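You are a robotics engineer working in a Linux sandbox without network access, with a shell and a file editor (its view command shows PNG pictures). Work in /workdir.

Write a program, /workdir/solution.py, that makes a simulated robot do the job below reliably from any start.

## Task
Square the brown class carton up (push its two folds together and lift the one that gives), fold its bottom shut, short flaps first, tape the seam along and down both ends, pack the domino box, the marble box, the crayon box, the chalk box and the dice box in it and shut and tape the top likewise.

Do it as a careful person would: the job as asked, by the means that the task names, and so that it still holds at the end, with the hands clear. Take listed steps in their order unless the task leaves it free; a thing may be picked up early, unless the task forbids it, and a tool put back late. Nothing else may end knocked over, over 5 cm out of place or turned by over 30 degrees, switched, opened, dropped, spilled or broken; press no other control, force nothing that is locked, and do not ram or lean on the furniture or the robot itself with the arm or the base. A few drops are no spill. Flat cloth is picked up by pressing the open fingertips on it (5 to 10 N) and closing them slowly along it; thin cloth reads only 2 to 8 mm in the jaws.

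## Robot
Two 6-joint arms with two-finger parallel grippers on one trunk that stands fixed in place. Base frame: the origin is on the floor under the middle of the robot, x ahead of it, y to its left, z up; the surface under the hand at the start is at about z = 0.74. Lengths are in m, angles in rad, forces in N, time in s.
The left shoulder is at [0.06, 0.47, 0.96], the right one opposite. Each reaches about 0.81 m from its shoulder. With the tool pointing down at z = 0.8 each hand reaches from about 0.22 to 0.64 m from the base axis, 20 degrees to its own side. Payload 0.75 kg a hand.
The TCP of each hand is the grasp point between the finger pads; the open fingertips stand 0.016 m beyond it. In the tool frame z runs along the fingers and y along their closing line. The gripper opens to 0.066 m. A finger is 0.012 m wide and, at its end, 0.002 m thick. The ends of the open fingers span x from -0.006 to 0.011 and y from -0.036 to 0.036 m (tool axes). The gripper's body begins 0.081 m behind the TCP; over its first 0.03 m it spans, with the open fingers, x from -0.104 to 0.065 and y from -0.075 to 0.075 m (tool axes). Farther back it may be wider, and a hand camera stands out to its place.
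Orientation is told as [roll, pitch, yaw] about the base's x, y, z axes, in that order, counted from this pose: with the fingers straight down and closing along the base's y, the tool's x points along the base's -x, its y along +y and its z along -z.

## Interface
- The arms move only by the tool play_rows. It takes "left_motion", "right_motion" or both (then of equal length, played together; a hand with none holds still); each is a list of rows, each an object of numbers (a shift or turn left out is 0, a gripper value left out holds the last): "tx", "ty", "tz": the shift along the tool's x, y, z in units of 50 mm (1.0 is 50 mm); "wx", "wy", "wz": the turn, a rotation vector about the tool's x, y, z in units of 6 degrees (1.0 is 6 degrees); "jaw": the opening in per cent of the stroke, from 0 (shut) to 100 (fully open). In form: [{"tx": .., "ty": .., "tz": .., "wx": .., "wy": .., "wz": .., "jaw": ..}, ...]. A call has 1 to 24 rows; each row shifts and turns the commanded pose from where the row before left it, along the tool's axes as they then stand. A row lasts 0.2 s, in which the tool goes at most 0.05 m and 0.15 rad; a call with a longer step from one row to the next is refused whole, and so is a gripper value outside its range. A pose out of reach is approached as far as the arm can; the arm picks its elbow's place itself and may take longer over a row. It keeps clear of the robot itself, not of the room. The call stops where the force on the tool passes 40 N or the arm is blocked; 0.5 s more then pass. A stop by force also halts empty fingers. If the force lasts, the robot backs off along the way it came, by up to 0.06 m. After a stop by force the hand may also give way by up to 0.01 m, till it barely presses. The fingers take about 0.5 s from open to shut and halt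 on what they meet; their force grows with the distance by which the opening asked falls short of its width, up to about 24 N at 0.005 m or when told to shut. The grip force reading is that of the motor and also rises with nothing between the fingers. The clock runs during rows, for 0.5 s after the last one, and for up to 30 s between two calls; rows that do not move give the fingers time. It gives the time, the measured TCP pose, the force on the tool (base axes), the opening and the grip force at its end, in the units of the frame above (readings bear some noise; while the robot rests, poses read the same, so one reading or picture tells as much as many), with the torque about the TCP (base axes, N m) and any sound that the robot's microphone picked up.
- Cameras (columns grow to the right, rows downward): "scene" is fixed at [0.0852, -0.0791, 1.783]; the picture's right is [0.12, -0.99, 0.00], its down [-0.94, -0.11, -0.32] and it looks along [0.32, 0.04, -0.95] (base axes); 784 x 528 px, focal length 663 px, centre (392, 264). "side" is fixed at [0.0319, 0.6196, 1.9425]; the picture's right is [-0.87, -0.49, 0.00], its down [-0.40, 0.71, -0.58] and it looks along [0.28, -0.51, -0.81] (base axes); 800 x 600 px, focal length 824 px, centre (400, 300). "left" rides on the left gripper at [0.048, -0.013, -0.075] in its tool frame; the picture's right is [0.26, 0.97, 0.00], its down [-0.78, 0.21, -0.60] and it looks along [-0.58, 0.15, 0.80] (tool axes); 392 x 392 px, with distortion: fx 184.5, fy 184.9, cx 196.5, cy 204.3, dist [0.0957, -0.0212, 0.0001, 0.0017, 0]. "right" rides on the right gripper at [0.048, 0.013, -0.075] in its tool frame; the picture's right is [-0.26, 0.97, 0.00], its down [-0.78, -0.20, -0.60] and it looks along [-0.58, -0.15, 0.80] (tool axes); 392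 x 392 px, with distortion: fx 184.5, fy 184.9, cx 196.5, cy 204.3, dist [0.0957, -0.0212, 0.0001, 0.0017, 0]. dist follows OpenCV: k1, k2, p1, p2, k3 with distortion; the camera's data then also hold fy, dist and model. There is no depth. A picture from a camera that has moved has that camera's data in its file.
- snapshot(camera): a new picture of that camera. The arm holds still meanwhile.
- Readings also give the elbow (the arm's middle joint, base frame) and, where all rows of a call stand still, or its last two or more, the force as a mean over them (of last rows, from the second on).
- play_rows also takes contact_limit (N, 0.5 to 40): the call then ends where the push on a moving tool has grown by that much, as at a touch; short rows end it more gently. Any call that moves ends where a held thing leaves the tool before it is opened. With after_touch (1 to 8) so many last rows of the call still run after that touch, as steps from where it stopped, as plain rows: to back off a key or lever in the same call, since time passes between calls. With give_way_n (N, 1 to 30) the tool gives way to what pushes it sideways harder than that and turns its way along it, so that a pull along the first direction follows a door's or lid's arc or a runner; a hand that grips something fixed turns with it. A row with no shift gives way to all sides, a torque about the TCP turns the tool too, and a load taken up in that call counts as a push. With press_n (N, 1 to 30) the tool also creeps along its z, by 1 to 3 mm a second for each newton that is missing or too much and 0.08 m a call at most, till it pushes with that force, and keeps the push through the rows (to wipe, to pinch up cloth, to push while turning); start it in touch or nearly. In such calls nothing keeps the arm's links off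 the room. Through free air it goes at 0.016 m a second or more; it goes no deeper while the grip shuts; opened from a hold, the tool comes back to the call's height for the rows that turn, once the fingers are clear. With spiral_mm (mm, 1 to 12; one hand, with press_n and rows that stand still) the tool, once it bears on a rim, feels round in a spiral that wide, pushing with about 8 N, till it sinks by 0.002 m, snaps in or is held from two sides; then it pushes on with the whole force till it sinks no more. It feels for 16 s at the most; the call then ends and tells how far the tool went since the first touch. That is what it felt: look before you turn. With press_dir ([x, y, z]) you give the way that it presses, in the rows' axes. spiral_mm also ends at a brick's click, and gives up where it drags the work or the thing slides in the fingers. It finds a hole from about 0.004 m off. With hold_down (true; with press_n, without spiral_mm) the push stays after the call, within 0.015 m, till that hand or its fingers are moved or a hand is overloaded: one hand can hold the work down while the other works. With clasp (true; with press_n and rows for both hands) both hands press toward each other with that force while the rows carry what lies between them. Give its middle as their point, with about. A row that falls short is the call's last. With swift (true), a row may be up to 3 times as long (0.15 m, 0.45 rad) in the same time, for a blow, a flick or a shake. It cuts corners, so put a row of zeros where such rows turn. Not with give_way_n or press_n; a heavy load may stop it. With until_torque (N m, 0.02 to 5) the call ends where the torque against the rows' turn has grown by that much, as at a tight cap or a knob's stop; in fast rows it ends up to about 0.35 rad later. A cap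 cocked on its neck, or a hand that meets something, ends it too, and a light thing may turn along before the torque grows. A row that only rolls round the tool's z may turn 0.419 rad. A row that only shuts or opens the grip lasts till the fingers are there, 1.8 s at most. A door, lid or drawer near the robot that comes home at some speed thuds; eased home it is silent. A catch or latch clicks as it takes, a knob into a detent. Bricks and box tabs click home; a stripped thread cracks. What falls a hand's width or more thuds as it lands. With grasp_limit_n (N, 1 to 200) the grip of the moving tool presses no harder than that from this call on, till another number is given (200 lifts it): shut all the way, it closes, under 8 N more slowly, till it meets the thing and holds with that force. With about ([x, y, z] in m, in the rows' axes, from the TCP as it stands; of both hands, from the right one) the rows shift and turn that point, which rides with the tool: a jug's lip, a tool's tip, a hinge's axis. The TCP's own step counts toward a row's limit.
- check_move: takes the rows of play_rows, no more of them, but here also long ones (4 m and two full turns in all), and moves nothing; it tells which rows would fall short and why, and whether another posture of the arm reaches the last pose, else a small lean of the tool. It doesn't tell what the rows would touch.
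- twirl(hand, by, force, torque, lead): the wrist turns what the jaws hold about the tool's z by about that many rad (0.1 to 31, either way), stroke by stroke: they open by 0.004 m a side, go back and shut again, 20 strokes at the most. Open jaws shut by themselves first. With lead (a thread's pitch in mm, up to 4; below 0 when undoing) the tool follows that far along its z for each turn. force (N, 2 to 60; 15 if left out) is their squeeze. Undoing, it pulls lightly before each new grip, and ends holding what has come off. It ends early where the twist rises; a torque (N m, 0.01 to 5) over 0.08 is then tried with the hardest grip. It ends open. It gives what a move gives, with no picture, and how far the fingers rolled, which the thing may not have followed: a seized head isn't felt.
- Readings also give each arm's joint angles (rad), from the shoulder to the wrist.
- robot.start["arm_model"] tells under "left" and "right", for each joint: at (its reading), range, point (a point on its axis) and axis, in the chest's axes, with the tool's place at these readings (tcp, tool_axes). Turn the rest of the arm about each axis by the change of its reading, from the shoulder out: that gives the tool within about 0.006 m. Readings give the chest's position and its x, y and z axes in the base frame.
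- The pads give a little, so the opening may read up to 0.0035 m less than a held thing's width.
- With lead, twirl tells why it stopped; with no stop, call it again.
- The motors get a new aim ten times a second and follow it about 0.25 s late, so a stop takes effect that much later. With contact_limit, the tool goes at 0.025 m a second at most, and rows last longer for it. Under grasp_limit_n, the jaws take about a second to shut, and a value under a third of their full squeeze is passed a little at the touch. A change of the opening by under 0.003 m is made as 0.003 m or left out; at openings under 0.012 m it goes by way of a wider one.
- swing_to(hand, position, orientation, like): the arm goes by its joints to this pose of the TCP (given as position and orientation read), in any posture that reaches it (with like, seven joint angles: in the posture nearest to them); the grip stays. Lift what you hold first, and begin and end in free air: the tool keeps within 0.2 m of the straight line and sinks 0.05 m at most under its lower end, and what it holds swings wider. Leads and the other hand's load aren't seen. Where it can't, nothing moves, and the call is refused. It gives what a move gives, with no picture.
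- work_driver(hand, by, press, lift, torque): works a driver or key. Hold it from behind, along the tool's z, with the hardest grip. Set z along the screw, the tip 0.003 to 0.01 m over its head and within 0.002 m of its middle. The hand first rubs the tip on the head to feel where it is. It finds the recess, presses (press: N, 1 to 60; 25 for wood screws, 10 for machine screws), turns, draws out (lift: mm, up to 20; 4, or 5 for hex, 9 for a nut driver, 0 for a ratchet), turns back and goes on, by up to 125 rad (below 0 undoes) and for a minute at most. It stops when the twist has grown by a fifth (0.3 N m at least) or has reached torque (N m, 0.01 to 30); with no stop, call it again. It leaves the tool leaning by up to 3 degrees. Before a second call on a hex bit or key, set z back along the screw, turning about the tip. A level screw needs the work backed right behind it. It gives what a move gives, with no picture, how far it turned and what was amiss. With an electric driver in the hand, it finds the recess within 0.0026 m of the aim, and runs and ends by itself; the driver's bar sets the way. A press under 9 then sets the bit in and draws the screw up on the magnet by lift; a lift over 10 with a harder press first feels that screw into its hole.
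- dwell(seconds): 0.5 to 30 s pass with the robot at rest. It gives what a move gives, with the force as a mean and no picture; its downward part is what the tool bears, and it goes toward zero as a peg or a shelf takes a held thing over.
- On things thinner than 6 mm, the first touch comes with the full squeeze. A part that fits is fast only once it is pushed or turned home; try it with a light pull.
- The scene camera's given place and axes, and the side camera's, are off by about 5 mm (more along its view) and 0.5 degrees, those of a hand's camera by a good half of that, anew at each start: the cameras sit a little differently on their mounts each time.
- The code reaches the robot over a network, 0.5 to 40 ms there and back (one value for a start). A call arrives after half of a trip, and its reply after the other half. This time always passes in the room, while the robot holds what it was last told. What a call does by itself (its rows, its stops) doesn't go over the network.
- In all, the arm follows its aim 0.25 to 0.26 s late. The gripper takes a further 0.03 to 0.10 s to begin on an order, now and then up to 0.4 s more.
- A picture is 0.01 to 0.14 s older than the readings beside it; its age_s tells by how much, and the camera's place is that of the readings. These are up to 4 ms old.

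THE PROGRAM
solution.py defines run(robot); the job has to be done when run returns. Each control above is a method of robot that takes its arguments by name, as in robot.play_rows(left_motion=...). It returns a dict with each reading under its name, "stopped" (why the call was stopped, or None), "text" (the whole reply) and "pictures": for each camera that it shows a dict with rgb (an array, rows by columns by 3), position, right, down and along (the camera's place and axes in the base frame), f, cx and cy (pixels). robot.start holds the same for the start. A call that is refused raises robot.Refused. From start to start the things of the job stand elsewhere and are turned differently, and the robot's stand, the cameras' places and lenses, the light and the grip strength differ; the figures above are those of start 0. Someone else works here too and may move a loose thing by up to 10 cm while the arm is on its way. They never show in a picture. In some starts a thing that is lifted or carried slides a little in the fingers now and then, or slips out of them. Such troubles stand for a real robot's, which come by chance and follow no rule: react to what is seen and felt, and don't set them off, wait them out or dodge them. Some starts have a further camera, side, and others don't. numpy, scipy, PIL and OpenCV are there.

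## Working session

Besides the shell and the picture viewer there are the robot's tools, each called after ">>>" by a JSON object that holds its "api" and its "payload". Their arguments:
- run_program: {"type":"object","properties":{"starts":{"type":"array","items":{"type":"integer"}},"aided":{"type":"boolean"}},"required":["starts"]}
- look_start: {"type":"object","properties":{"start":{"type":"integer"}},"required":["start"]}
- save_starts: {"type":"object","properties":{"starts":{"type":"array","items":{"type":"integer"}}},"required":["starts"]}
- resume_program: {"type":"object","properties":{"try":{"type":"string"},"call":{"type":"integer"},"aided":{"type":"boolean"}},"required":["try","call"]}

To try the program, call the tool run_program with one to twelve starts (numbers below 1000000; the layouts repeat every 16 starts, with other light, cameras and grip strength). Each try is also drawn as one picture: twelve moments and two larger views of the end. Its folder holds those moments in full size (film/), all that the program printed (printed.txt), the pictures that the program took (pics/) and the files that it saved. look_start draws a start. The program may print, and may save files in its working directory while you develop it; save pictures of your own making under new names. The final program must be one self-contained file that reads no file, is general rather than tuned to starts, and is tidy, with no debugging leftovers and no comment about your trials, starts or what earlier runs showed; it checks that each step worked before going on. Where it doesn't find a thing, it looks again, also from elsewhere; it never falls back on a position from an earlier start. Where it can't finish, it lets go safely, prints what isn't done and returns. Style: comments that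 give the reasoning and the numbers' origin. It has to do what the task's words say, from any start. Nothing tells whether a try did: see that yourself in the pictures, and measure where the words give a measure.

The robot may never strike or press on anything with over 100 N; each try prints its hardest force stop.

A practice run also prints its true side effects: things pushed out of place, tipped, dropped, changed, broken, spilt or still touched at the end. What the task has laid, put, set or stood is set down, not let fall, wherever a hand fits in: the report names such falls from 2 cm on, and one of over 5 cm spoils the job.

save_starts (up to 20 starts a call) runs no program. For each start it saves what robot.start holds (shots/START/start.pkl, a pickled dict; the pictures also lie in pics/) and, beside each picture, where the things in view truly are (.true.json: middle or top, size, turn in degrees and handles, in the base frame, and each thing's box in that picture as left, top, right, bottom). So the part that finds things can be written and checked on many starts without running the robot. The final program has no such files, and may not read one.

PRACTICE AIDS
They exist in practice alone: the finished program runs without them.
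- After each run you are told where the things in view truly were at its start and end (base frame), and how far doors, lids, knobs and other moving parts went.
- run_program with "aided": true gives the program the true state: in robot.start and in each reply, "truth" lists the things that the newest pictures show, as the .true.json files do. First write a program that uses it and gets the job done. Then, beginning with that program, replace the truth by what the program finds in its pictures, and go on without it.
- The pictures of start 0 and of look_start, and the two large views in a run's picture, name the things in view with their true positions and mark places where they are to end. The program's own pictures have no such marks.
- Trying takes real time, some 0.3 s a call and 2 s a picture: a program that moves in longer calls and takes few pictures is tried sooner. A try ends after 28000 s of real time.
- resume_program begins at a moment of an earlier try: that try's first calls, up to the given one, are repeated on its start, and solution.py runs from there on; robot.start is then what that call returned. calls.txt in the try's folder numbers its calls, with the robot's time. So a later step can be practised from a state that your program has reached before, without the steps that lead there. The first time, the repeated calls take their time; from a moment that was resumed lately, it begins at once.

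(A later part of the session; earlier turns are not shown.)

```bash
cd /workdir; cat src/32_eyes.py
```

```text
# ---------------------------------------------------------------- seeing
# Hue, its tolerance, and the least and most saturation, once a camera's cast is taken out by the table's colour.
COLOURS = {'table': (147, 45, 0.1, 0.42), 'card': (35, 18, 0.25, 0.75), 'domino': (138, 22, 0.42, 1), 'marble': (48, 9, 0.62, 1),
           'crayon': (0, 14, 0.5, 1), 'chalk': (218, 14, 0.38, 1), 'dice': (266, 18, 0.33, 1)}
TABLE_RGB = np.float32([0.81, 1, 0.895])


def moved(pose, change):
    """A pose after a shift and a turn (a rotation vector), both in its own axes."""
    return pose[0] + pose[1] @ change[:3], pose[1] @ Rotation.from_rotvec(change[3:]).as_matrix()


def compose(pose, local):
    return pose[0] + pose[1] @ local[0], pose[1] @ local[1]


def climb(score, start, steps, halvings=5):
    """Step each value either way for as long as that pays, then halve the steps."""
    best, most = np.array(start, float), score(start)
    for scale in 0.5 ** np.arange(halvings):
        before = -np.inf
        while most > before:
            before, origin = most, best
            for move in [*np.diag(steps) * scale, *np.diag(steps) * -scale, None]:
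                tried = best + (best - origin if move is None else move)      # at last, on along a ridge
                if (found := score(tried)) > most:
                    best, most = tried, found
    return best, most


class View:
    """A picture without its lens's distortion, and the pose of its camera (right, down, along).
    A shape is a list of convex solids, each given by its corners."""

    def __init__(self, picture, pose, gains=None):
        self.pose, self.size = pose, picture['rgb'].shape[1::-1]
        self.lens = np.array([[picture['f'], 0, picture['cx'] - 0.5], [0, picture.get('fy', picture['f']), picture['cy'] - 0.5], [0, 0, 1]])
        rgb = cv2.undistort(np.float32(picture['rgb']) / 255, self.lens, np.float64(picture.get('dist', [0] * 5)))
        self.gains = self.balance(rgb) if gains is None else gains
        self.rgb = cv2.GaussianBlur(rgb, (0, 0), 0.7) * self.gains
        self.hue, self.saturation, self.value = cv2.split(cv2.cvtColor(self.rgb, cv2.COLOR_RGB2HSV))

    def balance(self, rgb):
        """The gains for red, green and blue that give the table its usual colour."""
        window, mask, _ = self.stencil([cuboid(np.array([0.42, -0.15, TABLE]), 0, (0.4, 0.9, 0))])
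        seen = rgb[window][mask > 0]
        table = np.median(seen[(seen[:, 1] > 1.06 * seen[:, 0]) & (seen[:, 1] > 0.9 * seen[:, 2]) & (seen[:, 1] > 0.2)], axis=0)
        return TABLE_RGB * table[1] / table

    def colour(self, *names):
        found = np.zeros(self.hue.shape, bool)
        for hue, within, least, most in map(COLOURS.get, names):
            found |= (np.abs(near_angle(self.hue - hue, 0)) < within) & (self.saturation > least) & (self.saturation <= most)
        return np.float32(found & (self.value > 0.08))

    def white(self):
        return np.float32((self.saturation < 0.2) & (self.value > 0.5)) * (1 - self.colour('table'))

    def pixels(self, points, pose=None):
        position, axes = pose or self.pose
        seen = (points - position) @ axes @ self.lens.T
        return seen[..., :2] / np.maximum(seen[..., 2:], 0.01)

    def point(self, pixel, z):
        ray = self.pose[1] @ np.linalg.solve(self.lens, (*pixel, 1))
        return self.pose[0] + ray * (z - self.pose[0][2]) / ray[2]

    def stencil(self, shape):
        """The shape's outline, filled in: the part of the picture that holds it, its mask there, and its whole area."""
        solids = [np.clip(self.pixels(solid), -300, 1100) for solid in shape]
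        low, high = np.int32(np.vstack(solids).min(axis=0)) - 1, np.int32(np.vstack(solids).max(axis=0)) + 2
        mask = np.zeros((high - low)[::-1], np.uint8)
        for solid in solids:
            cv2.fillConvexPoly(mask, cv2.convexHull(np.int32(16 * (solid - low))), 1, shift=4)
        (left, top), (right, bottom) = np.clip([low, high], 0, self.size)
        return np.s_[top:bottom, left:right], mask[top - low[1]:, left - low[0]:][:bottom - top, :right - left], cv2.countNonZero(mask)

    def mask(self, shape):
        whole, (window, mask, _) = np.zeros(self.hue.shape, np.float32), self.stencil(shape)
        whole[window] = mask
        return whole

    def cover(self, evidence, shape):
        """The sum of the evidence within the shape's outline, and the area of that."""
        window, mask, area = self.stencil(shape)
        return float((evidence[window] * mask).sum()), area

    @cached_property
    def edges(self):
        """Where the brightness changes, from 0 to 1."""
        shade = np.log(self.value + 0.05)
        return cv2.GaussianBlur(np.hypot(*np.gradient(shade)).clip(0, 0.1) / 0.1, (0, 0), 1.2)

    def trace(self, line):
        """How many pixels of edge there are along a line."""
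        pixels = np.float32(np.linspace(*self.pixels(line), 30))[None]
        return cv2.remap(self.edges, pixels, None, cv2.INTER_LINEAR).mean() * np.linalg.norm(pixels[0, 0] - pixels[0, -1])

    def misfit(self, evidence, shape):
        """What speaks against the shape within its outline and for it just outside, as a share of its area."""
        inside = self.mask(shape)
        around = cv2.dilate(inside, np.ones((31, 31))) - inside
        return ((evidence < 0) * inside + (evidence > 0) * around).sum() / max(inside.sum(), 1)

    def taped(self, carton, face, places):
        """Whether tape shows at these places along a face's seam. Its saturation is 0.25 above that of the card beside it."""
        def saturation(sides):
            points = np.array([[carton.at(*face.place(along, side, -ROLLER_RADIUS)) for side in sides] for along in places])
            return np.median(cv2.remap(self.saturation, np.float32(self.pixels(points)), None, cv2.INTER_LINEAR), axis=1)
        note('taped', saturation(np.linspace(-0.012, 0.012, 7)), saturation((-0.05, -0.04, 0.04, 0.05)))
        return saturation(np.linspace(-0.012, 0.012, 7)) > np.median(saturation((-0.05, -0.04, 0.04, 0.05))) + 0.1

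    def blobs(self, colour, z):
        """Where the larger patches of a colour are, if they are at this height."""
        _, _, stats, middles = cv2.connectedComponentsWithStats(np.uint8(cv2.dilate(self.colour(colour), np.ones((3, 3)))))
        return [self.point(middle, z) for middle, area in zip(middles[1:], stats[1:, cv2.CC_STAT_AREA]) if area > 60]

    def rim(self, shape):
        """Pixels at which card borders on the table, of those patches of card that lie mostly in the shape."""
        count, labels = cv2.connectedComponents(cv2.morphologyEx(np.uint8(self.colour('card')), cv2.MORPH_OPEN, np.ones((3, 3))))
        inside = np.bincount(labels.ravel(), self.mask(shape).ravel()) / np.bincount(labels.ravel())
        card = np.uint8((inside > 0.4)[labels] & (labels > 0))
        table = cv2.dilate(cv2.erode(self.colour('table'), np.ones((3, 3))), np.ones((9, 9)))
        return np.argwhere((card - cv2.erode(card, np.ones((3, 3)))) * table)[:, ::-1]

    def beyond(self, pixels, shape, pose):
        """How far these pixels lie outside the shape's outline, seen from this pose."""
        distances = []
        for solid in shape:
            corners = self.pixels(solid, pose)
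            corners = corners[cv2.convexHull(np.float32(corners), returnPoints=False)[:, 0]]
            sides = np.roll(corners, -1, axis=0) - corners
            normals = sides[:, ::-1] * (1, -1) / np.linalg.norm(sides, axis=1)[:, None]
            distances.append(((pixels[:, None] - corners) * normals).sum(axis=2).max(axis=1))
        return np.min(distances, axis=0)


def match(sights, shape, starts, steps, bonus=lambda values: 0):
    """The values for which shape(values) covers most evidence in some (view, evidence), and the share of the
    outline that the best of those views speaks for."""
    def score(values):
        solids = shape(values)
        return sum(view.cover(evidence, solids)[0] for view, evidence in sights) + bonus(values)

    ends = [climb(score, start, steps, 2) for start in sorted(starts, key=score, reverse=True)[:3]]
    if not ends:
        return None, 0.0
    best, _ = climb(score, max(ends, key=lambda end: end[1])[0], np.divide(steps, 2), 4)
    return best, max(np.divide(*view.cover(evidence >= 1, shape(best))) for view, evidence in sights)


FINGER_CORNERS = np.array([(0.0095, -FINGER, TIP), (0.0095, FINGER, TIP)])      # the ones that a hand's camera sees best


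def finger_corners(views, mount):
    """The pixels of the open fingertips' corners. In the mean of several views the card is behind them, and redder."""
    red, found = np.mean([view.rgb[..., 0] for view in views], axis=0), []
    for corner in FINGER_CORNERS:
        pixel, along_end, along_finger = views[0].pixels(corner - [(0, 0, 0), (0.01, 0, 0), (-0.002, -0.1 * corner[1], 0.01)], mount)
        left, top = np.int32(pixel) - 24
        window = np.uint8(255 * red[top:top + 48, left:left + 48])
        dark = np.argwhere(cv2.threshold(window, 0, 1, cv2.THRESH_BINARY_INV | cv2.THRESH_OTSU)[1])[:, ::-1] + (left, top)
        out = unit(unit(pixel - along_end) + unit(pixel - along_finger))
        found.append(dark[np.argsort(dark @ out)[-3:]].mean(axis=0) + 1.5 * out)      # blur rounds the corner off
    return np.array(found)


def calibrate(blank, scene, shots, mounts):
    """Fit the outline of the flat carton in the scene and in each hand's (view, joints). Returns the carton, the scene
    camera's pose, and for each hand the offsets of its joints and the pose of its camera in the tool."""
    tips = {hand: finger_corners([view for view, _ in shots[hand]], mounts[hand]) for hand in HANDS}
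    # What each value is likely to be off by: the carton, the cameras as the task tells it, and 3 degrees a joint.
    camera = np.array([0.005, 0.005, 0.01] + [np.radians(0.5)] * 3)
    spread = np.concatenate([(0.05, 0.05, 10), camera] + [np.full(6, np.radians(3)), 0.6 * camera] * 2)

    def unpack(values):
        shift, lens, *arms = np.split(values * spread, np.arange(3, 33, 6))
        flat = Blank(blank.middle + level(shift), blank.yaw + shift[2])
        return flat, moved(scene.pose, lens), dict(zip(HANDS, arms[::2])), {hand: moved(mounts[hand], arm) for hand, arm in zip(HANDS, arms[1::2])}

    def cameras(values):
        flat, fixed, offsets, riding = unpack(values)
        return flat.shape(), riding, [(scene, fixed)] + [(view, compose(forward(hand, joints + offsets[hand]), riding[hand]))
                                                          for hand in HANDS for view, joints in shots[hand]]

    def misses(values):
        shape, riding, posed = cameras(values)
        return np.concatenate([values] + [view.beyond(rim, shape, pose) / 1.5 for (view, pose), rim in zip(posed, rims)] + [
            (shots[hand][0][0].pixels(FINGER_CORNERS, riding[hand]) - tips[hand]).ravel() for hand in HANDS])

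    values = np.zeros(len(spread))
    for loss in 'soft_l1', 'cauchy':
        shape, _, posed = cameras(values)
        for view, pose in posed:
            view.pose = pose if view is not scene else view.pose
        rims = [rim[::max(1, len(rim) // 40)] for rim in (view.rim(shape) for view, _ in posed)]
        fit = least_squares(misses, values, loss=loss, ftol=1e-4, max_nfev=40)
        values = fit.x
    return *unpack(values), 1.5 * np.median(np.abs(fit.fun[len(values):]))


def viewpoints(hand, target, count, above=0.88):
    """Postures from which the hand's camera sees the target over its fingertips, as unlike each other as can be."""
    sight, eye = frame(np.array([-0.43, -0.15 * MIRROR[hand], 0.8]), X), np.array([0.048, 0.013 * MIRROR[hand], -0.075])
    postures = []
    for tilt, side, roll in itertools.product((10, 25, 40), range(0, 360, 45), range(0, 360, 45)):
        axes = frame(lean(way(side), tilt), way(roll)) @ sight.T
        pose = target - 0.34 * lean(way(side), tilt) - axes @ eye, axes
        hull = hand_points(pose, STROKE)
        if reach(hand, [pose]) > 0.015 and hull[:, 2].min() > above and hull[:, 0].max() < 0.58 and pose[0][0] > 0.25:
            postures.append(inverse(hand, pose))
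    chosen = sorted(postures, key=lambda q: np.abs(q - inverse(hand, PARKED[hand])).max())[:1]
    while len(chosen) < min(count, len(postures)):
        # The nearer a joint is to the shoulder, the more it moves the hand.
        chosen.append(max(postures, key=lambda q: np.linalg.norm((q - chosen) * (2, 2, 2, 1, 1.5, 0.6), axis=1).min()))
    return chosen


SEARCH = np.arange(-0.12, 0.121, 0.04)       # someone may have moved a thing by 10 cm


class Eyes:
    """Finds the things of the job by laying their outlines over the pictures. What is grey, as the arms are, counts
    neither for nor against a thing, so that it may be partly hidden."""

    def __init__(self, arms, things):
        self.arms, self.things = arms, things
        self.fixed, self.mounts, self.gains = None, {}, {}       # the scene camera's pose, the hand cameras', and their balance
        self.latest = None, None

    def view(self, camera='scene'):
        if camera == 'scene' and self.latest[0] is self.arms.reply:
            return self.latest[1]       # nothing has been done since
        picture = self.arms.call('snapshot', camera=camera)['pictures'][camera]
        pose = np.array(picture['position']), frame(np.array(picture['along']), np.array(picture['right']))
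        if camera in HANDS:
            position, axes = self.arms.read_pose(camera)
            mount = self.mounts.setdefault(camera, ((pose[0] - position) @ axes, axes.T @ pose[1]))
            pose = compose(self.arms.pose(camera), mount)
        view = View(picture, self.fixed if self.fixed and camera == 'scene' else pose, self.gains.get(camera))
        self.gains[camera], self.latest = view.gains, (self.arms.reply if camera == 'scene' else None, view)
        return view

    def tour(self, hand, postures):
        """Views from these postures, the nearest first, with the joints as they were."""
        postures, shots = list(postures), []
        while postures:
            postures.sort(key=lambda q: np.abs(q - self.arms.joints(hand)).max())
            self.arms.travel({hand: forward(hand, postures.pop(0))}, {hand: 100})
            shots.append((self.view(hand), self.arms.joints(hand)))
        self.arms.travel({hand: PARKED[hand]})
        return shots

    def search(self, what, find, hand, near, above=0.88):
        """find(views) gives a thing or None. The scene camera is asked first, and then the hand looks from two sides."""
        views = [self.view()]
        found = find(views)
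        if found is None and hand:
            found = find(views + [view for view, _ in self.tour(hand, viewpoints(hand, near, 3, above))])
        if found is None:
            raise Snag(f'{what} is not to be seen')
        return found

    def calibrate(self):
        """The joints' readings are off by up to 7 degrees, which puts the tape gun's roller 3 cm from where it is read.
        The offsets do not change, and eight views of the flat carton from each hand give them to about 0.3 degrees."""
        for _ in range(3):
            blank = self.blank()
            shots = {hand: self.tour(hand, viewpoints(hand, blank.at(WIDTH / 2), 8)) for hand in HANDS}
            if np.linalg.norm(self.blank().footprint() - blank.footprint(), axis=1).max() > 0.008:
                continue        # it has been moved meanwhile
            blank, fixed, offsets, mounts, miss = calibrate(blank, self.view(), shots, self.mounts)
            note('calibrated', blank, miss, *[np.degrees(offsets[hand]) for hand in HANDS], *[mounts[hand][0] * 1000 for hand in HANDS])
            if miss < 1:
                self.fixed, self.mounts, self.latest = fixed, mounts, (None, None)
                for hand in HANDS:
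                    self.arms.offsets[hand] += offsets[hand]
                return
        raise Snag('the cameras and the arms do not agree')

    def blank(self):
        def find(views):
            starts = itertools.product(np.arange(0.28, 0.58, 0.05), np.arange(-0.4, 0.05, 0.05), range(-130, -49, 16))
            values, share = match([(view, view.colour('card') - view.colour('table')) for view in views],
                                  lambda v: Blank(level(v), v[2]).shape(), starts, (0.02, 0.02, 6))
            note('blank', values, share)
            return Blank(level(values), values[2]) if share > 0.8 else None

        return self.search('the flat carton', find, 'right', np.array([0.42, -0.25, TABLE]))

    def card(self, view):
        """The evidence for the carton. The board and the reel are brown too, and count for nothing, as do the boxes."""
        brown = [solid for name in ('board', 'reel') if name in self.things for solid in self.things[name].shape()]
        card, boxes = view.colour('card'), cv2.dilate(cv2.erode(view.colour(*BOXES), np.ones((2, 2))), np.ones((21, 21)))
        other = 0.5 * (1 - card) * (1 - boxes) * (view.value > 0.42)
        return card * (1 - view.mask(brown) if brown else 1) - np.maximum(view.colour('table'), other)

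    def fits(self, views, thing, share):
        misfit = min(view.misfit(self.card(view), thing.shape()) for view in views)
        note('fit', thing, share, misfit)
        return thing if share > 0.45 and misfit < 0.1 else None

    def tube_in(self, views, guess):
        def tube(values):
            return Blank(level(values), values[2], max(values[3], 1))

        starts = [(*guess.middle[:2] + (x, y), guess.yaw + yaw, corner) for x in SEARCH for y in SEARCH for yaw in (-20, 0, 20) for corner in (5, 45)]
        values, share = match([(view, self.card(view)) for view in views], lambda v: tube(v).shape(), starts, (0.015, 0.015, 6, 8))
        return self.fits(views, tube(values), share)

    def tube(self, guess):
        return self.search('the opened carton', lambda views: self.tube_in(views, guess), 'right', guess.at(0.05), 0.96)

    def carton_in(self, views, guess):
        """First the walls are placed, then each flap is tried at all angles. Its free edge shows even in front of card."""
        def carton(values):
            return Carton(level(values), values[2], guess.rim, values[3], dict(zip(guess.flaps, values[4:])))

        def bonus(values):
            """In pixels; a flap that is 20 degrees from where it is expected costs about two rows of them."""
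            tried = carton(values)
            return sum(4 * view.trace(tried.edge(wall, FLAP)) for view in views for wall in tried.flaps) - 12 * np.abs(values[4:] - flaps).sum()

        sights, flaps = [(view, self.card(view)) for view in views], np.array(list(guess.flaps.values()), float)
        starts = [(*guess.middle[:2] + (x, y), guess.yaw + yaw, guess.corner) for x in SEARCH for y in SEARCH for yaw in range(-75, 76, 25)]
        values, _ = match(sights, lambda v: carton([*v, *flaps]).shape(), starts, (0.015, 0.015, 6, 8))
        values, picks, folded = np.append(values, flaps), np.eye(8)[4:], guess.flaps['far'] > 20
        # Folded flaps lie within the outline, where they are hard to see. They are known by touch instead.
        for _ in range(0 if folded else 2):
            starts = [values + pick * (angle - values @ pick) for pick in picks for angle in range(-40, 111, 10)]
            values, share = match(sights, lambda v: carton(v).shape(), [values] + starts, (0.004, 0.004, 2, 3, 6, 6, 6, 6), bonus)
        if folded or guess.rim == RIM_ON_BOTTOM:
            # Long flaps that are down, above or below, keep the corners square, and with less left open the fit is closer.
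            rest = [90, *values[4:]]
            place, share = match(sights, lambda v: carton([*v, *rest]).shape(), [values[:3]], (0.004, 0.004, 2))
            values = [*place, *rest]
        return self.fits(views, carton(values), share)

    def carton(self, guess):
        hand = 'right' if self.arms.aim['right'] is PARKED['right'] else None
        return self.search('the carton', lambda views: self.carton_in(views, guess), hand, guess.at(0), guess.rim + FLAP + 0.04)

    @staticmethod
    def gun_in(views, near=None):
        """Its handle and hub are blue as the chalk box is, but it is on the right."""
        height = TABLE + GUN_THICK / 2

        def gun(values):
            return Gun(level(values) + Z * height, values[2])

        spots = [spot for view in views for spot in view.blobs('chalk', height) if 0.15 < spot[0] < 0.8 and -0.95 < spot[1] < -0.3]
        starts = [(*(spot - back * way(yaw))[:2], yaw) for spot in spots for yaw in range(-75, 76, 15) for back in (0, 0.13)]
        values, share = match([(view, view.colour('chalk') - view.colour('table', 'card')) for view in views],
                              lambda v: gun(v).shape(), starts + ([(*near.handle[:2], near.yaw)] if near else []), (0.01, 0.01, 6))
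        note('gun', values, share)
        return gun(values) if share > 0.7 else None

    def gun(self):
        return self.search('the tape gun', self.gun_in, 'right', np.array([0.45, -0.56, TABLE]))

    @staticmethod
    def box_in(views, name, floor, where, near=None):
        """The box whose foot is at the height floor(place), at a place that where(place) allows. Its label is white."""
        size = BOXES[name]

        def box(values):
            return Block(level(values) + Z * (floor(level(values)) + size[2]), values[2], *size)

        spots = [spot for view in views for spot in view.blobs(name, near.top[2] if near else TABLE + size[2]) if where(spot)]
        starts = [(*spot[:2], yaw) for spot in spots for yaw in range(0, 180, 20)] + ([(*near.top[:2], near.yaw)] if near else [])
        sights = [(view, view.colour(name) + 0.4 * view.white() - 0.6 * view.colour('card', 'table')) for view in views]
        values, share = match(sights, lambda v: box(v).shape(), starts, (0.008, 0.008, 8))
        note('box', name, values, share)
        return box(values) if share > 0.1 else None

    @staticmethod
    def board_in(views, boxes, blank):
        """The board is brown as the carton is, and the boxes stand on it."""
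        def board(values):
            return Block(level(values) + Z * (TABLE + BOARD[2]), values[2], *BOARD)

        sights = [(view, (view.colour('card') + view.mask([box.shape()[0] for box in boxes])).clip(0, 1) * (1 - view.mask(blank.shape()))
                   - view.colour('table')) for view in views]
        middle = np.mean([box.top for box in boxes], axis=0)
        values, share = match(sights, lambda v: board(v).shape(), [(*middle[:2], yaw) for yaw in range(0, 180, 15)], (0.015, 0.015, 6))
        note('board', values, share)
        return board(values) if share > 0.6 else None

    def goods(self, blank):
        def find(views):
            found = {name: self.box_in(views, name, lambda place: TABLE + BOARD[2], lambda place: 0.2 < place[0] < 0.8 and -0.2 < place[1] < 0.7)
                     for name in BOXES}
            found['board'] = all(found.values()) and self.board_in(views, list(found.values()), blank)
            return found if all(found.values()) else None

        return self.search('one of the boxes', find, 'left', np.array([0.48, 0.2, TABLE]))
```

```bash
cd /workdir; cat src/35_tape.py; sed -n 1,330p src/40_job.py
```

```text
# ---------------------------------------------------------------- taping
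@dataclass
class Face:
    """A face of the carton that takes tape, in the carton's (u, n, z). The tilt is one at which the roller alone
    touches it. The tape takes from about 5 N on, and the squeeze is how far the soft arm has to be sent in for that.
    Under that load the arm gives way across the seam by the drift."""
    origin: np.ndarray
    along: np.ndarray
    out: np.ndarray
    tilt: float
    squeeze: float
    drift: float

    def place(self, along, side, off):
        return self.origin + along * self.along + side * Y + (ROLLER_RADIUS + off) * self.out


TOP, END = Face(np.zeros(3), X, Z, 66, 0.024, 0.008), Face(LENGTH / 2 * X, Z, X, 135, 0.021, -0.005)
RIP_EVERY = 0.02       # the reel is heard each time that this much tape has been laid on the seam


class Taper:
    """Rolls tape onto the seam. The roller is 0.2 m from the fingers and so up to 0.02 m from where it is read,
    while the tape takes only within 0.013 m of the seam. So it goes by ear: the reel rips only while tape is laid.
    The roller is never steered under load, for 2 N across it turn the gun in the fingers."""

    def __init__(self, arms, carton):
        self.arms, self.carton = arms, carton
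        self.top, self.handle = replace(TOP), arms.width('right')
        self.place, self.tilt = np.array([0.07, 0, 0.1]), self.top.tilt       # where the roller is sent
        self.side = 0.011        # how far beside the seam the roller reads when it is on it
        self.level = 0.005       # and how high it reads when it is on the top
        self.ripped_at = np.inf  # where along the top the reel was last heard
        self.sag = np.zeros(3)
        arms.travel({'right': holding(gun_pose(carton, self.place, self.tilt))})
        self.move([(np.array([0.07, 0, 0.075]), self.tilt)])
        self.sag = Z * (self.place - self.read())[2]

    def read(self):
        return (held(self.arms.pose('right'))[0] - self.carton.at(0)) @ turn(Z, self.carton.yaw)

    def move(self, stations, step=0.012):
        """Send the roller on straight lines through these (place, tilt)."""
        poses = []
        for place, tilt in stations:
            for part in np.linspace(0, 1, 2 + int(abs(tilt - self.tilt) / 8))[1:]:
                # Beyond the right end the arm is at full stretch; with the gun less steep the hand stays nearer.
                choice = [holding(gun_pose(self.carton, self.place + part * (place - self.place), self.tilt + part * (tilt - self.tilt) - less))
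                          for less in range(0, 25, 2)]
                poses.append(next((pose for pose in choice if reach('right', [pose]) > 0.005), choice[0]))
            self.place, self.tilt = place, tilt
        self.arms.follow({'right': poses}, step=step)

    def fly(self, *stations, step=0.02):
        """Through free air by these (u, z, tilt), reckoned from the top as it was felt."""
        self.move([(np.array([u, self.side, z + self.level]) + self.sag, tilt) for u, z, tilt in stations], step)

    def rips(self):
        count, self.arms.sounds = self.arms.sounds.count('rip'), []
        return count

    def pried(self):
        """From 7 N or so on, the gun levers the fingers apart, and would next turn in them."""
        return self.arms.width('right') > self.handle + 0.0005

    def press_on(self, face, along, side, hover=0.015):
        """Returns how far beside `side` the roller has come to bear."""
        goal = face.place(along, side - face.drift, hover) + self.level * Z
        self.move([(goal + self.sag, face.tilt)], step=0.02)
        self.handle = self.arms.width('right')
        for done in range(14):
            if (self.read() - face.place(along, side, 0)) @ face.out < -0.02:
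                break       # it has missed the face, or the gun has turned in the fingers
            error = goal - self.read()
            error -= face.out * (error @ face.out)
            lack = face.squeeze - (self.read() + self.sag - self.place) @ face.out
            if lack < 0.003 or self.pried():
                beside = self.read()[1] - side
                face.drift += 0.6 * beside
                if face is self.top:
                    self.level = self.read()[2] - ROLLER_RADIUS
                return beside
            # It gets over its place while it is still free.
            free = lack > 0.7 * face.squeeze
            inward = min(lack, 0.014) if done > 2 or np.linalg.norm(error) < 0.004 or not free else 0
            self.move([(self.place + 0.7 * error * free - inward * face.out, face.tilt)])
        raise Snag('the roller does not meet the carton')

    def press_true(self, face, along, side, hover=0.015):
        if abs(self.press_on(face, along, side, hover)) > 0.005:
            self.lift(face)
            self.press_on(face, along, side, hover)

    def lift(self, face):
        self.move([(self.place + (face.squeeze + 0.02) * face.out, face.tilt)])

    def roll(self, face, end, step):
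        """Roll toward `end`. Yields where the roller is after each step, and whether it has run off an edge."""
        forth, track = np.sign(end - self.read() @ face.along) * face.along, [self.read()] * 2
        while (end * face.along - track[-1]) @ forth > 0:
            if (self.place - self.sag - track[-1]) @ forth > 0.05:
                raise Snag('the roller is caught')
            self.move([(self.place + step * forth, face.tilt)])
            track.append(self.read())
            yield track[-1] @ face.along, (track[-3] - track[-1]) @ face.out > 0.007

    def find_seam(self, near):
        """Dab the top in a row across the seam; the seam is in the middle of the dabs that take. The reel rips only
        on a new spot, so the row is staggered."""
        sides, taken = {}, []
        for index in sorted(range(-5, 6), key=abs):
            if not taken or index - 1 in taken or index + 1 in taken:
                spot = max(np.clip(near, 0.0, 0.02) + np.array([-0.008, 0.04]), key=lambda spot: abs(spot + 0.008 - self.ripped_at))
                self.rips()
                self.press_on(self.top, spot, self.side + 0.008 * index)
                along, sides[index], _ = self.read()
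                if self.rips():
                    taken.append(index)
                    self.ripped_at = along
                note('   dab', spot, index, self.read(), index in taken)
                self.lift(self.top)
        if not taken:
            raise Snag('the tape does not take on the seam')
        self.side = np.mean([sides.get(end + step, sides[end]) for end, out in ((min(taken), -1), (max(taken), 1)) for step in (0, out)])

    def draw(self, start):
        """Lay tape on the top from `start` to the right edge. Where the reel falls silent the roller has left
        the seam: that is found anew, and the gap is done again."""
        for _ in range(4):
            self.press_true(self.top, start, self.side)
            self.ripped_at = start = self.read()[0]
            whole = True
            for at, off_edge in self.roll(self.top, 0.17, 0.009):
                note('   top', at, self.read(), self.arms.sounds, off_edge, self.arms.force('right'))
                if off_edge and at < LENGTH / 2 - 0.02:
                    raise Snag('the gun has turned in the fingers')
                if off_edge:
                    break
                self.ripped_at = at if self.rips() else self.ripped_at
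                # There is more way between two rips while the gun leans into the stroke, and at the edge.
                whole = at - self.ripped_at < (2.6 if at > 0.09 or at - start < 0.05 else 1.8) * RIP_EVERY
                if not whole:
                    break
            self.lift(self.top)
            if whole:
                return
            start = max(start, self.ripped_at - 0.015)
            self.find_seam(start)
        raise Snag('the roller keeps leaving the seam')

    def end(self, higher):
        """Tape the upper half of the right end in one stroke downward; the lower half takes the other side's tape.
        Under the load the gun rocks, so that the roller is some 6 mm lower than it reads."""
        for aside, harder in (0, 0), (-0.004, 0.004), (-0.014, 0.004), (0.011, 0.004), (0, 0.008):
            face = replace(END, squeeze=END.squeeze + harder)
            self.fly((0.17, 0.05, 95))
            self.rips()
            self.press_true(face, higher - 0.003, self.side + aside, 0.025)
            count = self.rips()
            note('   bite', face.squeeze, face.drift, self.read(), count, self.arms.force('right') @ turn(Z, self.carton.yaw), self.arms.width('right') * 10)
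            for at, _ in self.roll(face, self.level - 0.037 - higher, 0.006):
                count += self.rips()
                # The push falls off as the arm sinks, and is made up.
                if self.arms.force('right') @ self.carton.u < 6 and not self.pried():
                    self.place = self.place - 0.0012 * face.out
                note('   end', at, self.read(), count, self.arms.force('right') @ turn(Z, self.carton.yaw), self.arms.width('right') * 10)
            self.lift(face)
            self.fly((0.175, -0.015, 112), step=0.004)      # near full stretch, the shoulder lifts the gun only slowly
            if count >= 2:
                return
        raise Snag('the tape does not take on the end')


# ---------------------------------------------------------------- the job
class Job:
    def __init__(self, robot):
        self.arms = Arms(robot)
        self.things = dict(BOUNDS)      # what the hands and the carton have to keep clear of
        self.eyes = Eyes(self.arms, self.things)
        self.blank = self.carton = self.gun = None
        self.gun_home = None            # where the gun is put back
        self.short_ends = 0             # how often running the tape on an end has been too short
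        self.load = None                # the hand that carries the gun or a box, and the way to put that back

    def clearance(self, points, but=()):
        return min(thing.distance(points) for name, thing in self.things.items() if name not in but)

    def hand_room(self, hand, poses, opening=STROKE):
        return min(reach(hand, poses), self.clearance(np.vstack([hand_points(pose, opening) for pose in poses]), ['beyond']))

    def park(self, *hands):
        self.arms.travel({hand: PARKED[hand] for hand in hands or HANDS}, dict.fromkeys(hands or HANDS, 100))

    @staticmethod
    def clear_of(hand, pose, by):
        """The pose backed off along the fingers by this much, or as far as the arm allows; or else one above it."""
        choice = [backed(pose, by * part) for part in (1, 0.85, 0.7, 0.55, 0.4)] + [shifted(backed(pose, by * part), by * 0.6 * Z) for part in (0.25, 0)]
        return next((each for each in choice if reach(hand, [each], -1) > 0.004), pose)

    @staticmethod
    def raised(hand, pose, by):
        """The pose lifted by this much, or as far as the arm allows, and drawn toward the shoulder if need be."""
        inward = unit(level(SHOULDER[hand] - pose[0]))
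        choice = (shifted(pose, by * part * Z + near * inward) for part in (1, 0.75, 0.5, 0.25) for near in (0, 0.02, 0.04, 0.07))
        return next((each for each in choice if reach(hand, [each], -1) > 0.004), pose)

    def arrive(self, goals, jaws, back=0.05, tolerance=0.003):
        """Travel to well behind the goals, take out the arms' errors nearer to them, and go in along the fingers."""
        self.arms.travel({hand: self.clear_of(hand, pose, back + 0.06) for hand, pose in goals.items()}, jaws)
        for hand in goals:
            self.arms.correct(hand)
        self.arms.follow({hand: [self.clear_of(hand, pose, back)] for hand, pose in goals.items()}, step=0.025)
        self.arms.settle(*goals, rounds=2, tolerance=tolerance)
        self.arms.follow({hand: [pose] for hand, pose in goals.items()}, step=0.02)
        self.arms.settle(*goals, rounds=2, tolerance=tolerance)

    def withdraw(self, *hands, by=0.11):
        for hand in hands:
            self.arms.yield_up(hand)
        self.arms.follow({hand: [self.clear_of(hand, self.arms.aim[hand], by)] for hand in hands}, step=0.02)

    def unload(self, hand):
        """Lift a hand that presses on the carton straight up: on a slant it would drag the carton along."""
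        self.arms.yield_up(hand)
        self.arms.shift(hand, 0.035 * Z, step=0.012)
        self.arms.settle(hand, rounds=1)

    def pinch(self, *hands):
        self.arms.grip(dict.fromkeys(hands, 0))
        for hand in hands:
            if not 0.0012 < self.arms.width(hand) < 0.012:
                raise Snag(f'the {hand} hand has no flap in its fingers')

    def survey(self):
        self.park()
        self.eyes.calibrate()
        self.things.update(self.eyes.goods(self.eyes.blank()))
        self.find_gun()

    # -------------------------------------------------------- squaring up
    def stop_room(self, blank, ahead):
        return min(ROOM, self.hand_room('left', [stop_pose(blank, ahead, corner) for corner in (0, 50, 95)], 0))

    def stop_place(self, blank):
        return max((0, -0.015, 0.015), key=lambda ahead: self.stop_room(blank, ahead))

    def room_to_square(self, blank, floor=-1):
        def rooms():
            yield self.clearance(blank.footprint()) + 0.012
            yield self.hand_room('right', [lifter_pose(blank, 0), lifter_pose(blank, 97)])
            yield self.stop_room(blank, self.stop_place(blank))
            yield self.hand_room('right', self.tube_pinch(replace(blank, corner=45), 0, 35))
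        return least_of(rooms(), floor)

    def make_room(self):
        """Slide the flat carton to where both folds can be reached and it can rise freely."""
        for _ in range(4):
            blank = self.blank
            if self.room_to_square(blank) > 0.8 * ROOM:
                return
            grid = itertools.product(np.arange(0.38, 0.5, 0.015), np.arange(-0.26, 0.0, 0.01), range(-110, -69, 5))
            places = sorted((Blank(np.array([x, y, 0]), yaw) for x, y, yaw in grid),
                            key=lambda b: np.linalg.norm(b.footprint() - blank.footprint()))
            goal = roomiest(places, self.room_to_square, 'square the carton')
            self.note('slide', blank, goal, self.room_to_square(blank), self.room_to_square(goal))
            if self.room_to_square(blank) > max(0.004, self.room_to_square(goal) - 0.01):
                return
            self.slide_flat(goal)

    def slide_flat(self, goal):
        """The fingertips hold better on card than the card does on the table, so it follows them."""
        arms, blank, height = self.arms, self.blank, 0.028

        def presser(part):
            at = Blank(blank.middle + part * (goal.middle - blank.middle), blank.yaw + part * (goal.yaw - blank.yaw))
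            return {'right': tip_at(at.at(0.09, z=height), frame(lean(at.u, 5), at.u))}

        self.arrive(presser(0), {'right': 100})
        arms.touch_down('right')
        height += (arms.pose('right')[0] - presser(0)['right'][0])[2]
        arms.go('right', presser(0)['right'])
        arms.press('right', 12)
        self.note('pressed', height, arms.force('right'))
        arms.track(presser, np.linspace(0, 1, 7)[1:], pieces=3, free=Z)
        arms.settle('right', rounds=2, free=Z)
        self.withdraw('right')
        self.park('right')
        self.blank = replace(goal, corner=blank.corner)
        self.see_blank()

    def see_blank(self):
        self.blank = self.blank and self.eyes.tube(self.blank)
        if not self.blank or self.blank.corner < 10:
            self.blank = self.eyes.blank()

    def square(self):
        """The left hand stops one fold, the right hand pushes the other one toward it and lifts it as it gives."""
        self.see_blank()
        if self.blank.corner > 32:
            return
        self.make_room()
        arms, blank = self.arms, replace(self.blank, corner=max(0, self.blank.corner - 10))      # the fingers must not pass over the fold
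        ahead = self.stop_place(blank)
        goals = {'left': stop_pose(blank, ahead), 'right': lifter_pose(blank, 0)}
        arms.travel({hand: shifted(pose, 0.09 * Z) for hand, pose in goals.items()}, {'left': 0, 'right': 100})
        arms.follow({hand: [shifted(pose, 0.02 * Z)] for hand, pose in goals.items()})
        arms.settle(*HANDS, rounds=2)
        arms.touch_down(*HANDS)
        self.note('down', arms.pose('left')[0], arms.force('left'), arms.pose('right')[0], arms.force('right'))
        # Fingertips that drag on the table would wedge there, so they travel just over it.
        arms.go('right', shifted(lifter_pose(blank, blank.corner), Z * (arms.pose('right')[0][2] + 0.005 - goals['right'][0][2])))
        arms.settle('right', tolerance=0.002, rounds=3)
        slack = arms.force('right') @ blank.u
        for _ in range(16):
            arms.follow({'left': [arms.aim['left']], 'right': [shifted(arms.aim['right'], -0.007 * blank.u)]})
            self.note('push', *[(arms.force(hand) @ blank.u, arms.force(hand)[2], arms.missing(hand) @ blank.u, arms.pose(hand)[0][2]) for hand in HANDS])
            if arms.force('right') @ blank.u - max(slack, 0) > 12:
                break
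            arms.correct('right', free=blank.u)
            arms.correct('left', free=Z, gain=0.6)
        else:
            raise Snag('the folds were not felt between the hands')
        # The fingers rise with the fold, for it would bind if it had to slide on them, and ease off if the push grows.
        felt = {'left': arms.pose('left')[0] - goals['left'][0], 'right': arms.pose('right')[0] - lifter_pose(blank, blank.corner)[0]}
        push = -arms.missing('right') @ blank.u
        radius = WIDTH - push
        for corner in np.arange(blank.corner + 5, 101, 5):
            spoke = blank.u * cos(corner) + Z * sin(corner)
            poses = {'right': lifter_pose(blank, corner, radius)}
            if corner > 30:
                poses['left'] = stop_pose(blank, ahead, corner)
            arms.follow({hand: [shifted(pose, felt[hand])] for hand, pose in poses.items()}, step=0.01)
            if corner < 25 and arms.missing('right') @ spoke > -0.003:
                raise Snag('the fingers have slipped off the fold')
            if 25 < corner < 45 and arms.force('right') @ blank.u > 13.5:      # an opening carton takes about 7 N here
                arms.go('right', shifted(lifter_pose(blank, 5, WIDTH + 0.005), felt['right']), step=0.012)
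                raise Snag('the carton rises without opening')
            if corner > 75 and arms.missing('left')[2] > 0.035:
                raise Snag('the left hand does not get up the wall')
            for hand in poses:
                arms.correct(hand, free=spoke if hand == 'right' else None, gain=0.6, limit=0.055)
            # Once the fold is up, half the push does; the whole of it would keep the soft left arm down on the table.
            eased = WIDTH - max(0.013, push * np.interp(corner, (15, 30), (1, 0.5)))
            radius = max(eased, radius + np.clip(0.001 * (arms.force('right') @ spoke - 12), 0, 0.006)) if corner > 15 else radius
        # Opened past square and kept there, the creases hold it up against its own weight.
        arms.wait(20)
        for corner in range(90, 29, -10):
            arms.go('right', shifted(lifter_pose(blank, corner), felt['right'] - 0.025 * Z + 0.0004 * (90 - corner) * blank.u), step=0.012)
        arms.follow({'left': [backed(arms.aim['left'], 0.08)], 'right': [backed(arms.aim['right'], 0.1)]}, step=0.02)
        self.park()
        self.blank = self.eyes.tube(replace(blank, corner=45))
        if self.blank.corner < 30:
            raise Snag('the carton has not opened')

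    @staticmethod
    def tube_pinch(tube, tilt, bend):
        """Fingers astride the uppermost bottom flap of the lying tube, straight above its centre of weight. The flap is
        level when they go round it. They bend it up, or their grip would press the tube flat. The three poses of that."""
        hinge = tube.at(WIDTH / 2 * cos(tube.corner), -WALL / 2, 0.002 + WIDTH * sin(tube.corner))
        up = Z * sin(bend) - tube.ahead * cos(bend)
        axes = frame(-up * cos(tilt) - tube.u * sin(tilt), tube.u)
        astride = hinge - tube.ahead * (FLAP - 0.022), axes
        return [backed(astride, 0.06), astride, (hinge + up * (FLAP - 0.022), axes)]

    def room_to_hold(self, carton, floor=-1):
        def rooms():
            yield self.clearance(carton.footprint()) + 0.005
            for hand, pose in haul_poses(carton).items():
                yield reach(hand, [backed(pose, 0.05), pose])
        return least_of(rooms(), floor)

    def stand_up(self):
        """Take the tube by a bottom flap and stand it on its top flaps, so that the bottom is uppermost."""
        if self.carton:
            return      # the last try has left it standing after all
        self.square()
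        arms, tube = self.arms, self.blank
        along = -WIDTH / 2 * cos(tube.corner)

        def path(option):
            tilt, bend, carton = option
            poses = self.tube_pinch(tube, tilt, bend)
            point, axes = pinch_pose(carton, 'far', along, tilt, 0)
            start, end = poses[-1], (point, axes @ turn(Z, 180))
            for part in np.linspace(0, 1, 9):
                point, axes = between(start, end, part)
                # The tube's lowest edge swings through below the hand and has to stay over the table.
                hang = (1.7 * FLAP + WALL) * sin(90 * part) + WIDTH * sin(tube.corner) * cos(90 * part)
                poses.append((point + Z * max(0.025, TABLE + hang + 0.03 - point[2]), axes))
            return poses + [end]

        def room(option, floor):
            def rooms():
                yield self.clearance(option[2].footprint()) / 2
                poses = path(option)
                yield self.hand_room('right', poses + [backed(poses[-1], 0.04)])
            return least_of(rooms(), floor)

        # Relieved of its own weight, the tube opens by some 10 degrees more.
        places = Carton(np.array([0.4, -0.18, 0]), -55, RIM_ON_FLAPS, tube.corner + 11).nearby(0.05, 15)
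        option = roomiest(((tilt, bend, carton) for carton in places for bend in (20, 30, 38) for tilt in (10, 20, 0, -15)),
                          room, 'stand the carton up', enough=0.02)
        self.note('stand', option, room(option, -1))
        poses = path(option)
        arms.travel({'right': shifted(poses[0], 0.09 * Z)}, {'right': 100})
        arms.go('right', poses[0])
        arms.settle('right', rounds=2)
        arms.go('right', poses[1], step=0.02)
        arms.go('right', shifted(poses[2], 0.004 * Z), step=0.012)
        arms.settle('right', rounds=2)
        self.pinch('right')
        arms.follow({'right': poses[3:-1]}, step=0.025)
        arms.settle('right', rounds=2)
        arms.go('right', poses[-1], step=0.008)
        arms.settle('right', rounds=2, free=Z)
        self.leave(option[2], 'right')

    def leave(self, carton, *hands):
        """Let go of the carton, which should now be like this, and see how it is. The hands first rise off the flaps,
        for an arm lags on its way up, and a finger would hook the short flap."""
        self.carton = carton
        self.arms.let_go(dict.fromkeys(hands, 100))
        self.arms.follow({hand: [self.raised(hand, backed(self.arms.aim[hand], 0.015), 0.06)] for hand in hands}, step=0.02)
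        self.arms.follow({hand: [self.clear_of(hand, self.arms.aim[hand], 0.07)] for hand in hands})
        self.park(*hands)
        self.carton = self.eyes.carton(carton)

    def take_hold(self, hands=HANDS):
        poses = haul_poses(self.carton)
        self.arrive({hand: poses[hand] for hand in hands}, dict.fromkeys(hands, 100), tolerance=0.005)
        self.pinch(*hands)

    def haul(self, goal, hands=HANDS, lift=0.0, pieces=2):
        """With the long flaps in hand, bring the carton to the goal's place, corner angle and flap angles."""
        start = self.carton

        def poses(part):
            carton = start.toward(goal, part)
            both = haul_poses(replace(carton, rim=carton.rim + lift * min(1, 4 * part, 4 - 4 * part)))
            return {hand: both[hand] for hand in hands}

        self.arms.track(poses, np.linspace(0, 1, 9)[1:], pieces, limit=0.025)
        self.carton = goal

    def fetch(self):
        """Have the right hand drag the carton to where the left hand can take hold of it too."""
        for _ in range(3):
            if self.room_to_hold(self.carton) > 0.012:
                return
            places = replace(self.carton, middle=np.array([0.38, -0.16, 0]), yaw=-45).nearby(0.04)
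            goal = roomiest(places, self.room_to_hold, 'hold the carton', enough=0.03)
            self.note('fetch', goal, self.room_to_hold(goal))
            self.take_hold(['right'])
            self.haul(goal, ['right'], pieces=3)
            self.arms.settle('right', rounds=2, limit=0.025)
            self.leave(goal, 'right')
        raise Snag('the carton is out of the left hand\'s reach')

    def spread_and_leave(self):
        """Bend the long flaps outward, out of the way; card keeps about half of a bend."""
        self.haul(replace(self.carton, flaps={**self.carton.flaps, 'near': -32, 'far': -32}))
        self.check('spread')
        self.haul(replace(self.carton, flaps={**self.carton.flaps, 'near': -13, 'far': -13}), pieces=1)
        self.arms.settle(*HANDS, rounds=2, limit=0.025)
        self.leave(self.carton, *HANDS)

    def room_to_shut(self, carton, floor=-1):
        def rooms():
            yield self.clearance(carton.footprint()) + 0.008
            yield reach('left', [folder_pose(carton, angle) for angle in range(-12, 59, 14)], 0)
            for pose in straddle_pose(carton), anchor_pose(carton, 90), end_pusher_pose(carton, 'left', 115):
                yield reach('left', [pose])
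            for pose in end_pusher_pose(carton, 'right', -15), span_pose(carton, 0.06):
                yield reach('right', [pose])
            for face, along in (END, 0), (TOP, 0.13):
                yield reach('right', [holding(gun_pose(carton, face.place(along, 0, 0.03), face.tilt))])
        return least_of(rooms(), floor)

    def bench(self, rim):
        """The place at which the carton is shut and taped: both hands and the gun have to reach it."""
        best = roomiest(Carton(np.array([0.37, -0.165, 0]), -47, rim).nearby(0.04, 10), self.room_to_shut, 'shut the carton', enough=0.03)
        self.note('bench', best, self.room_to_shut(best))
        return best

    def keep_at_bench(self, needed):
        """The light carton wanders as it is worked on, and is brought back when that leaves too little room."""
        goal = replace(self.bench(self.carton.rim), corner=self.carton.corner, flaps=self.carton.flaps)
        goal.yaw = near_angle(goal.yaw, self.carton.yaw)
        needed = min(needed, self.room_to_shut(goal) - 0.008)
        self.note('room', self.room_to_shut(self.carton), needed)
        if max(self.carton.flaps[side] for side in SIDES) > 20:
            self.slide(goal, lambda carton: self.room_to_shut(carton) > needed)
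        for _ in range(2):
            if self.room_to_shut(self.carton) > needed:
                return
            self.fetch()
            self.take_hold()
            self.haul(goal, lift=0.01)
            self.arms.settle(*HANDS, rounds=2, free=Z, limit=0.025)
            self.leave(goal, *HANDS)
```

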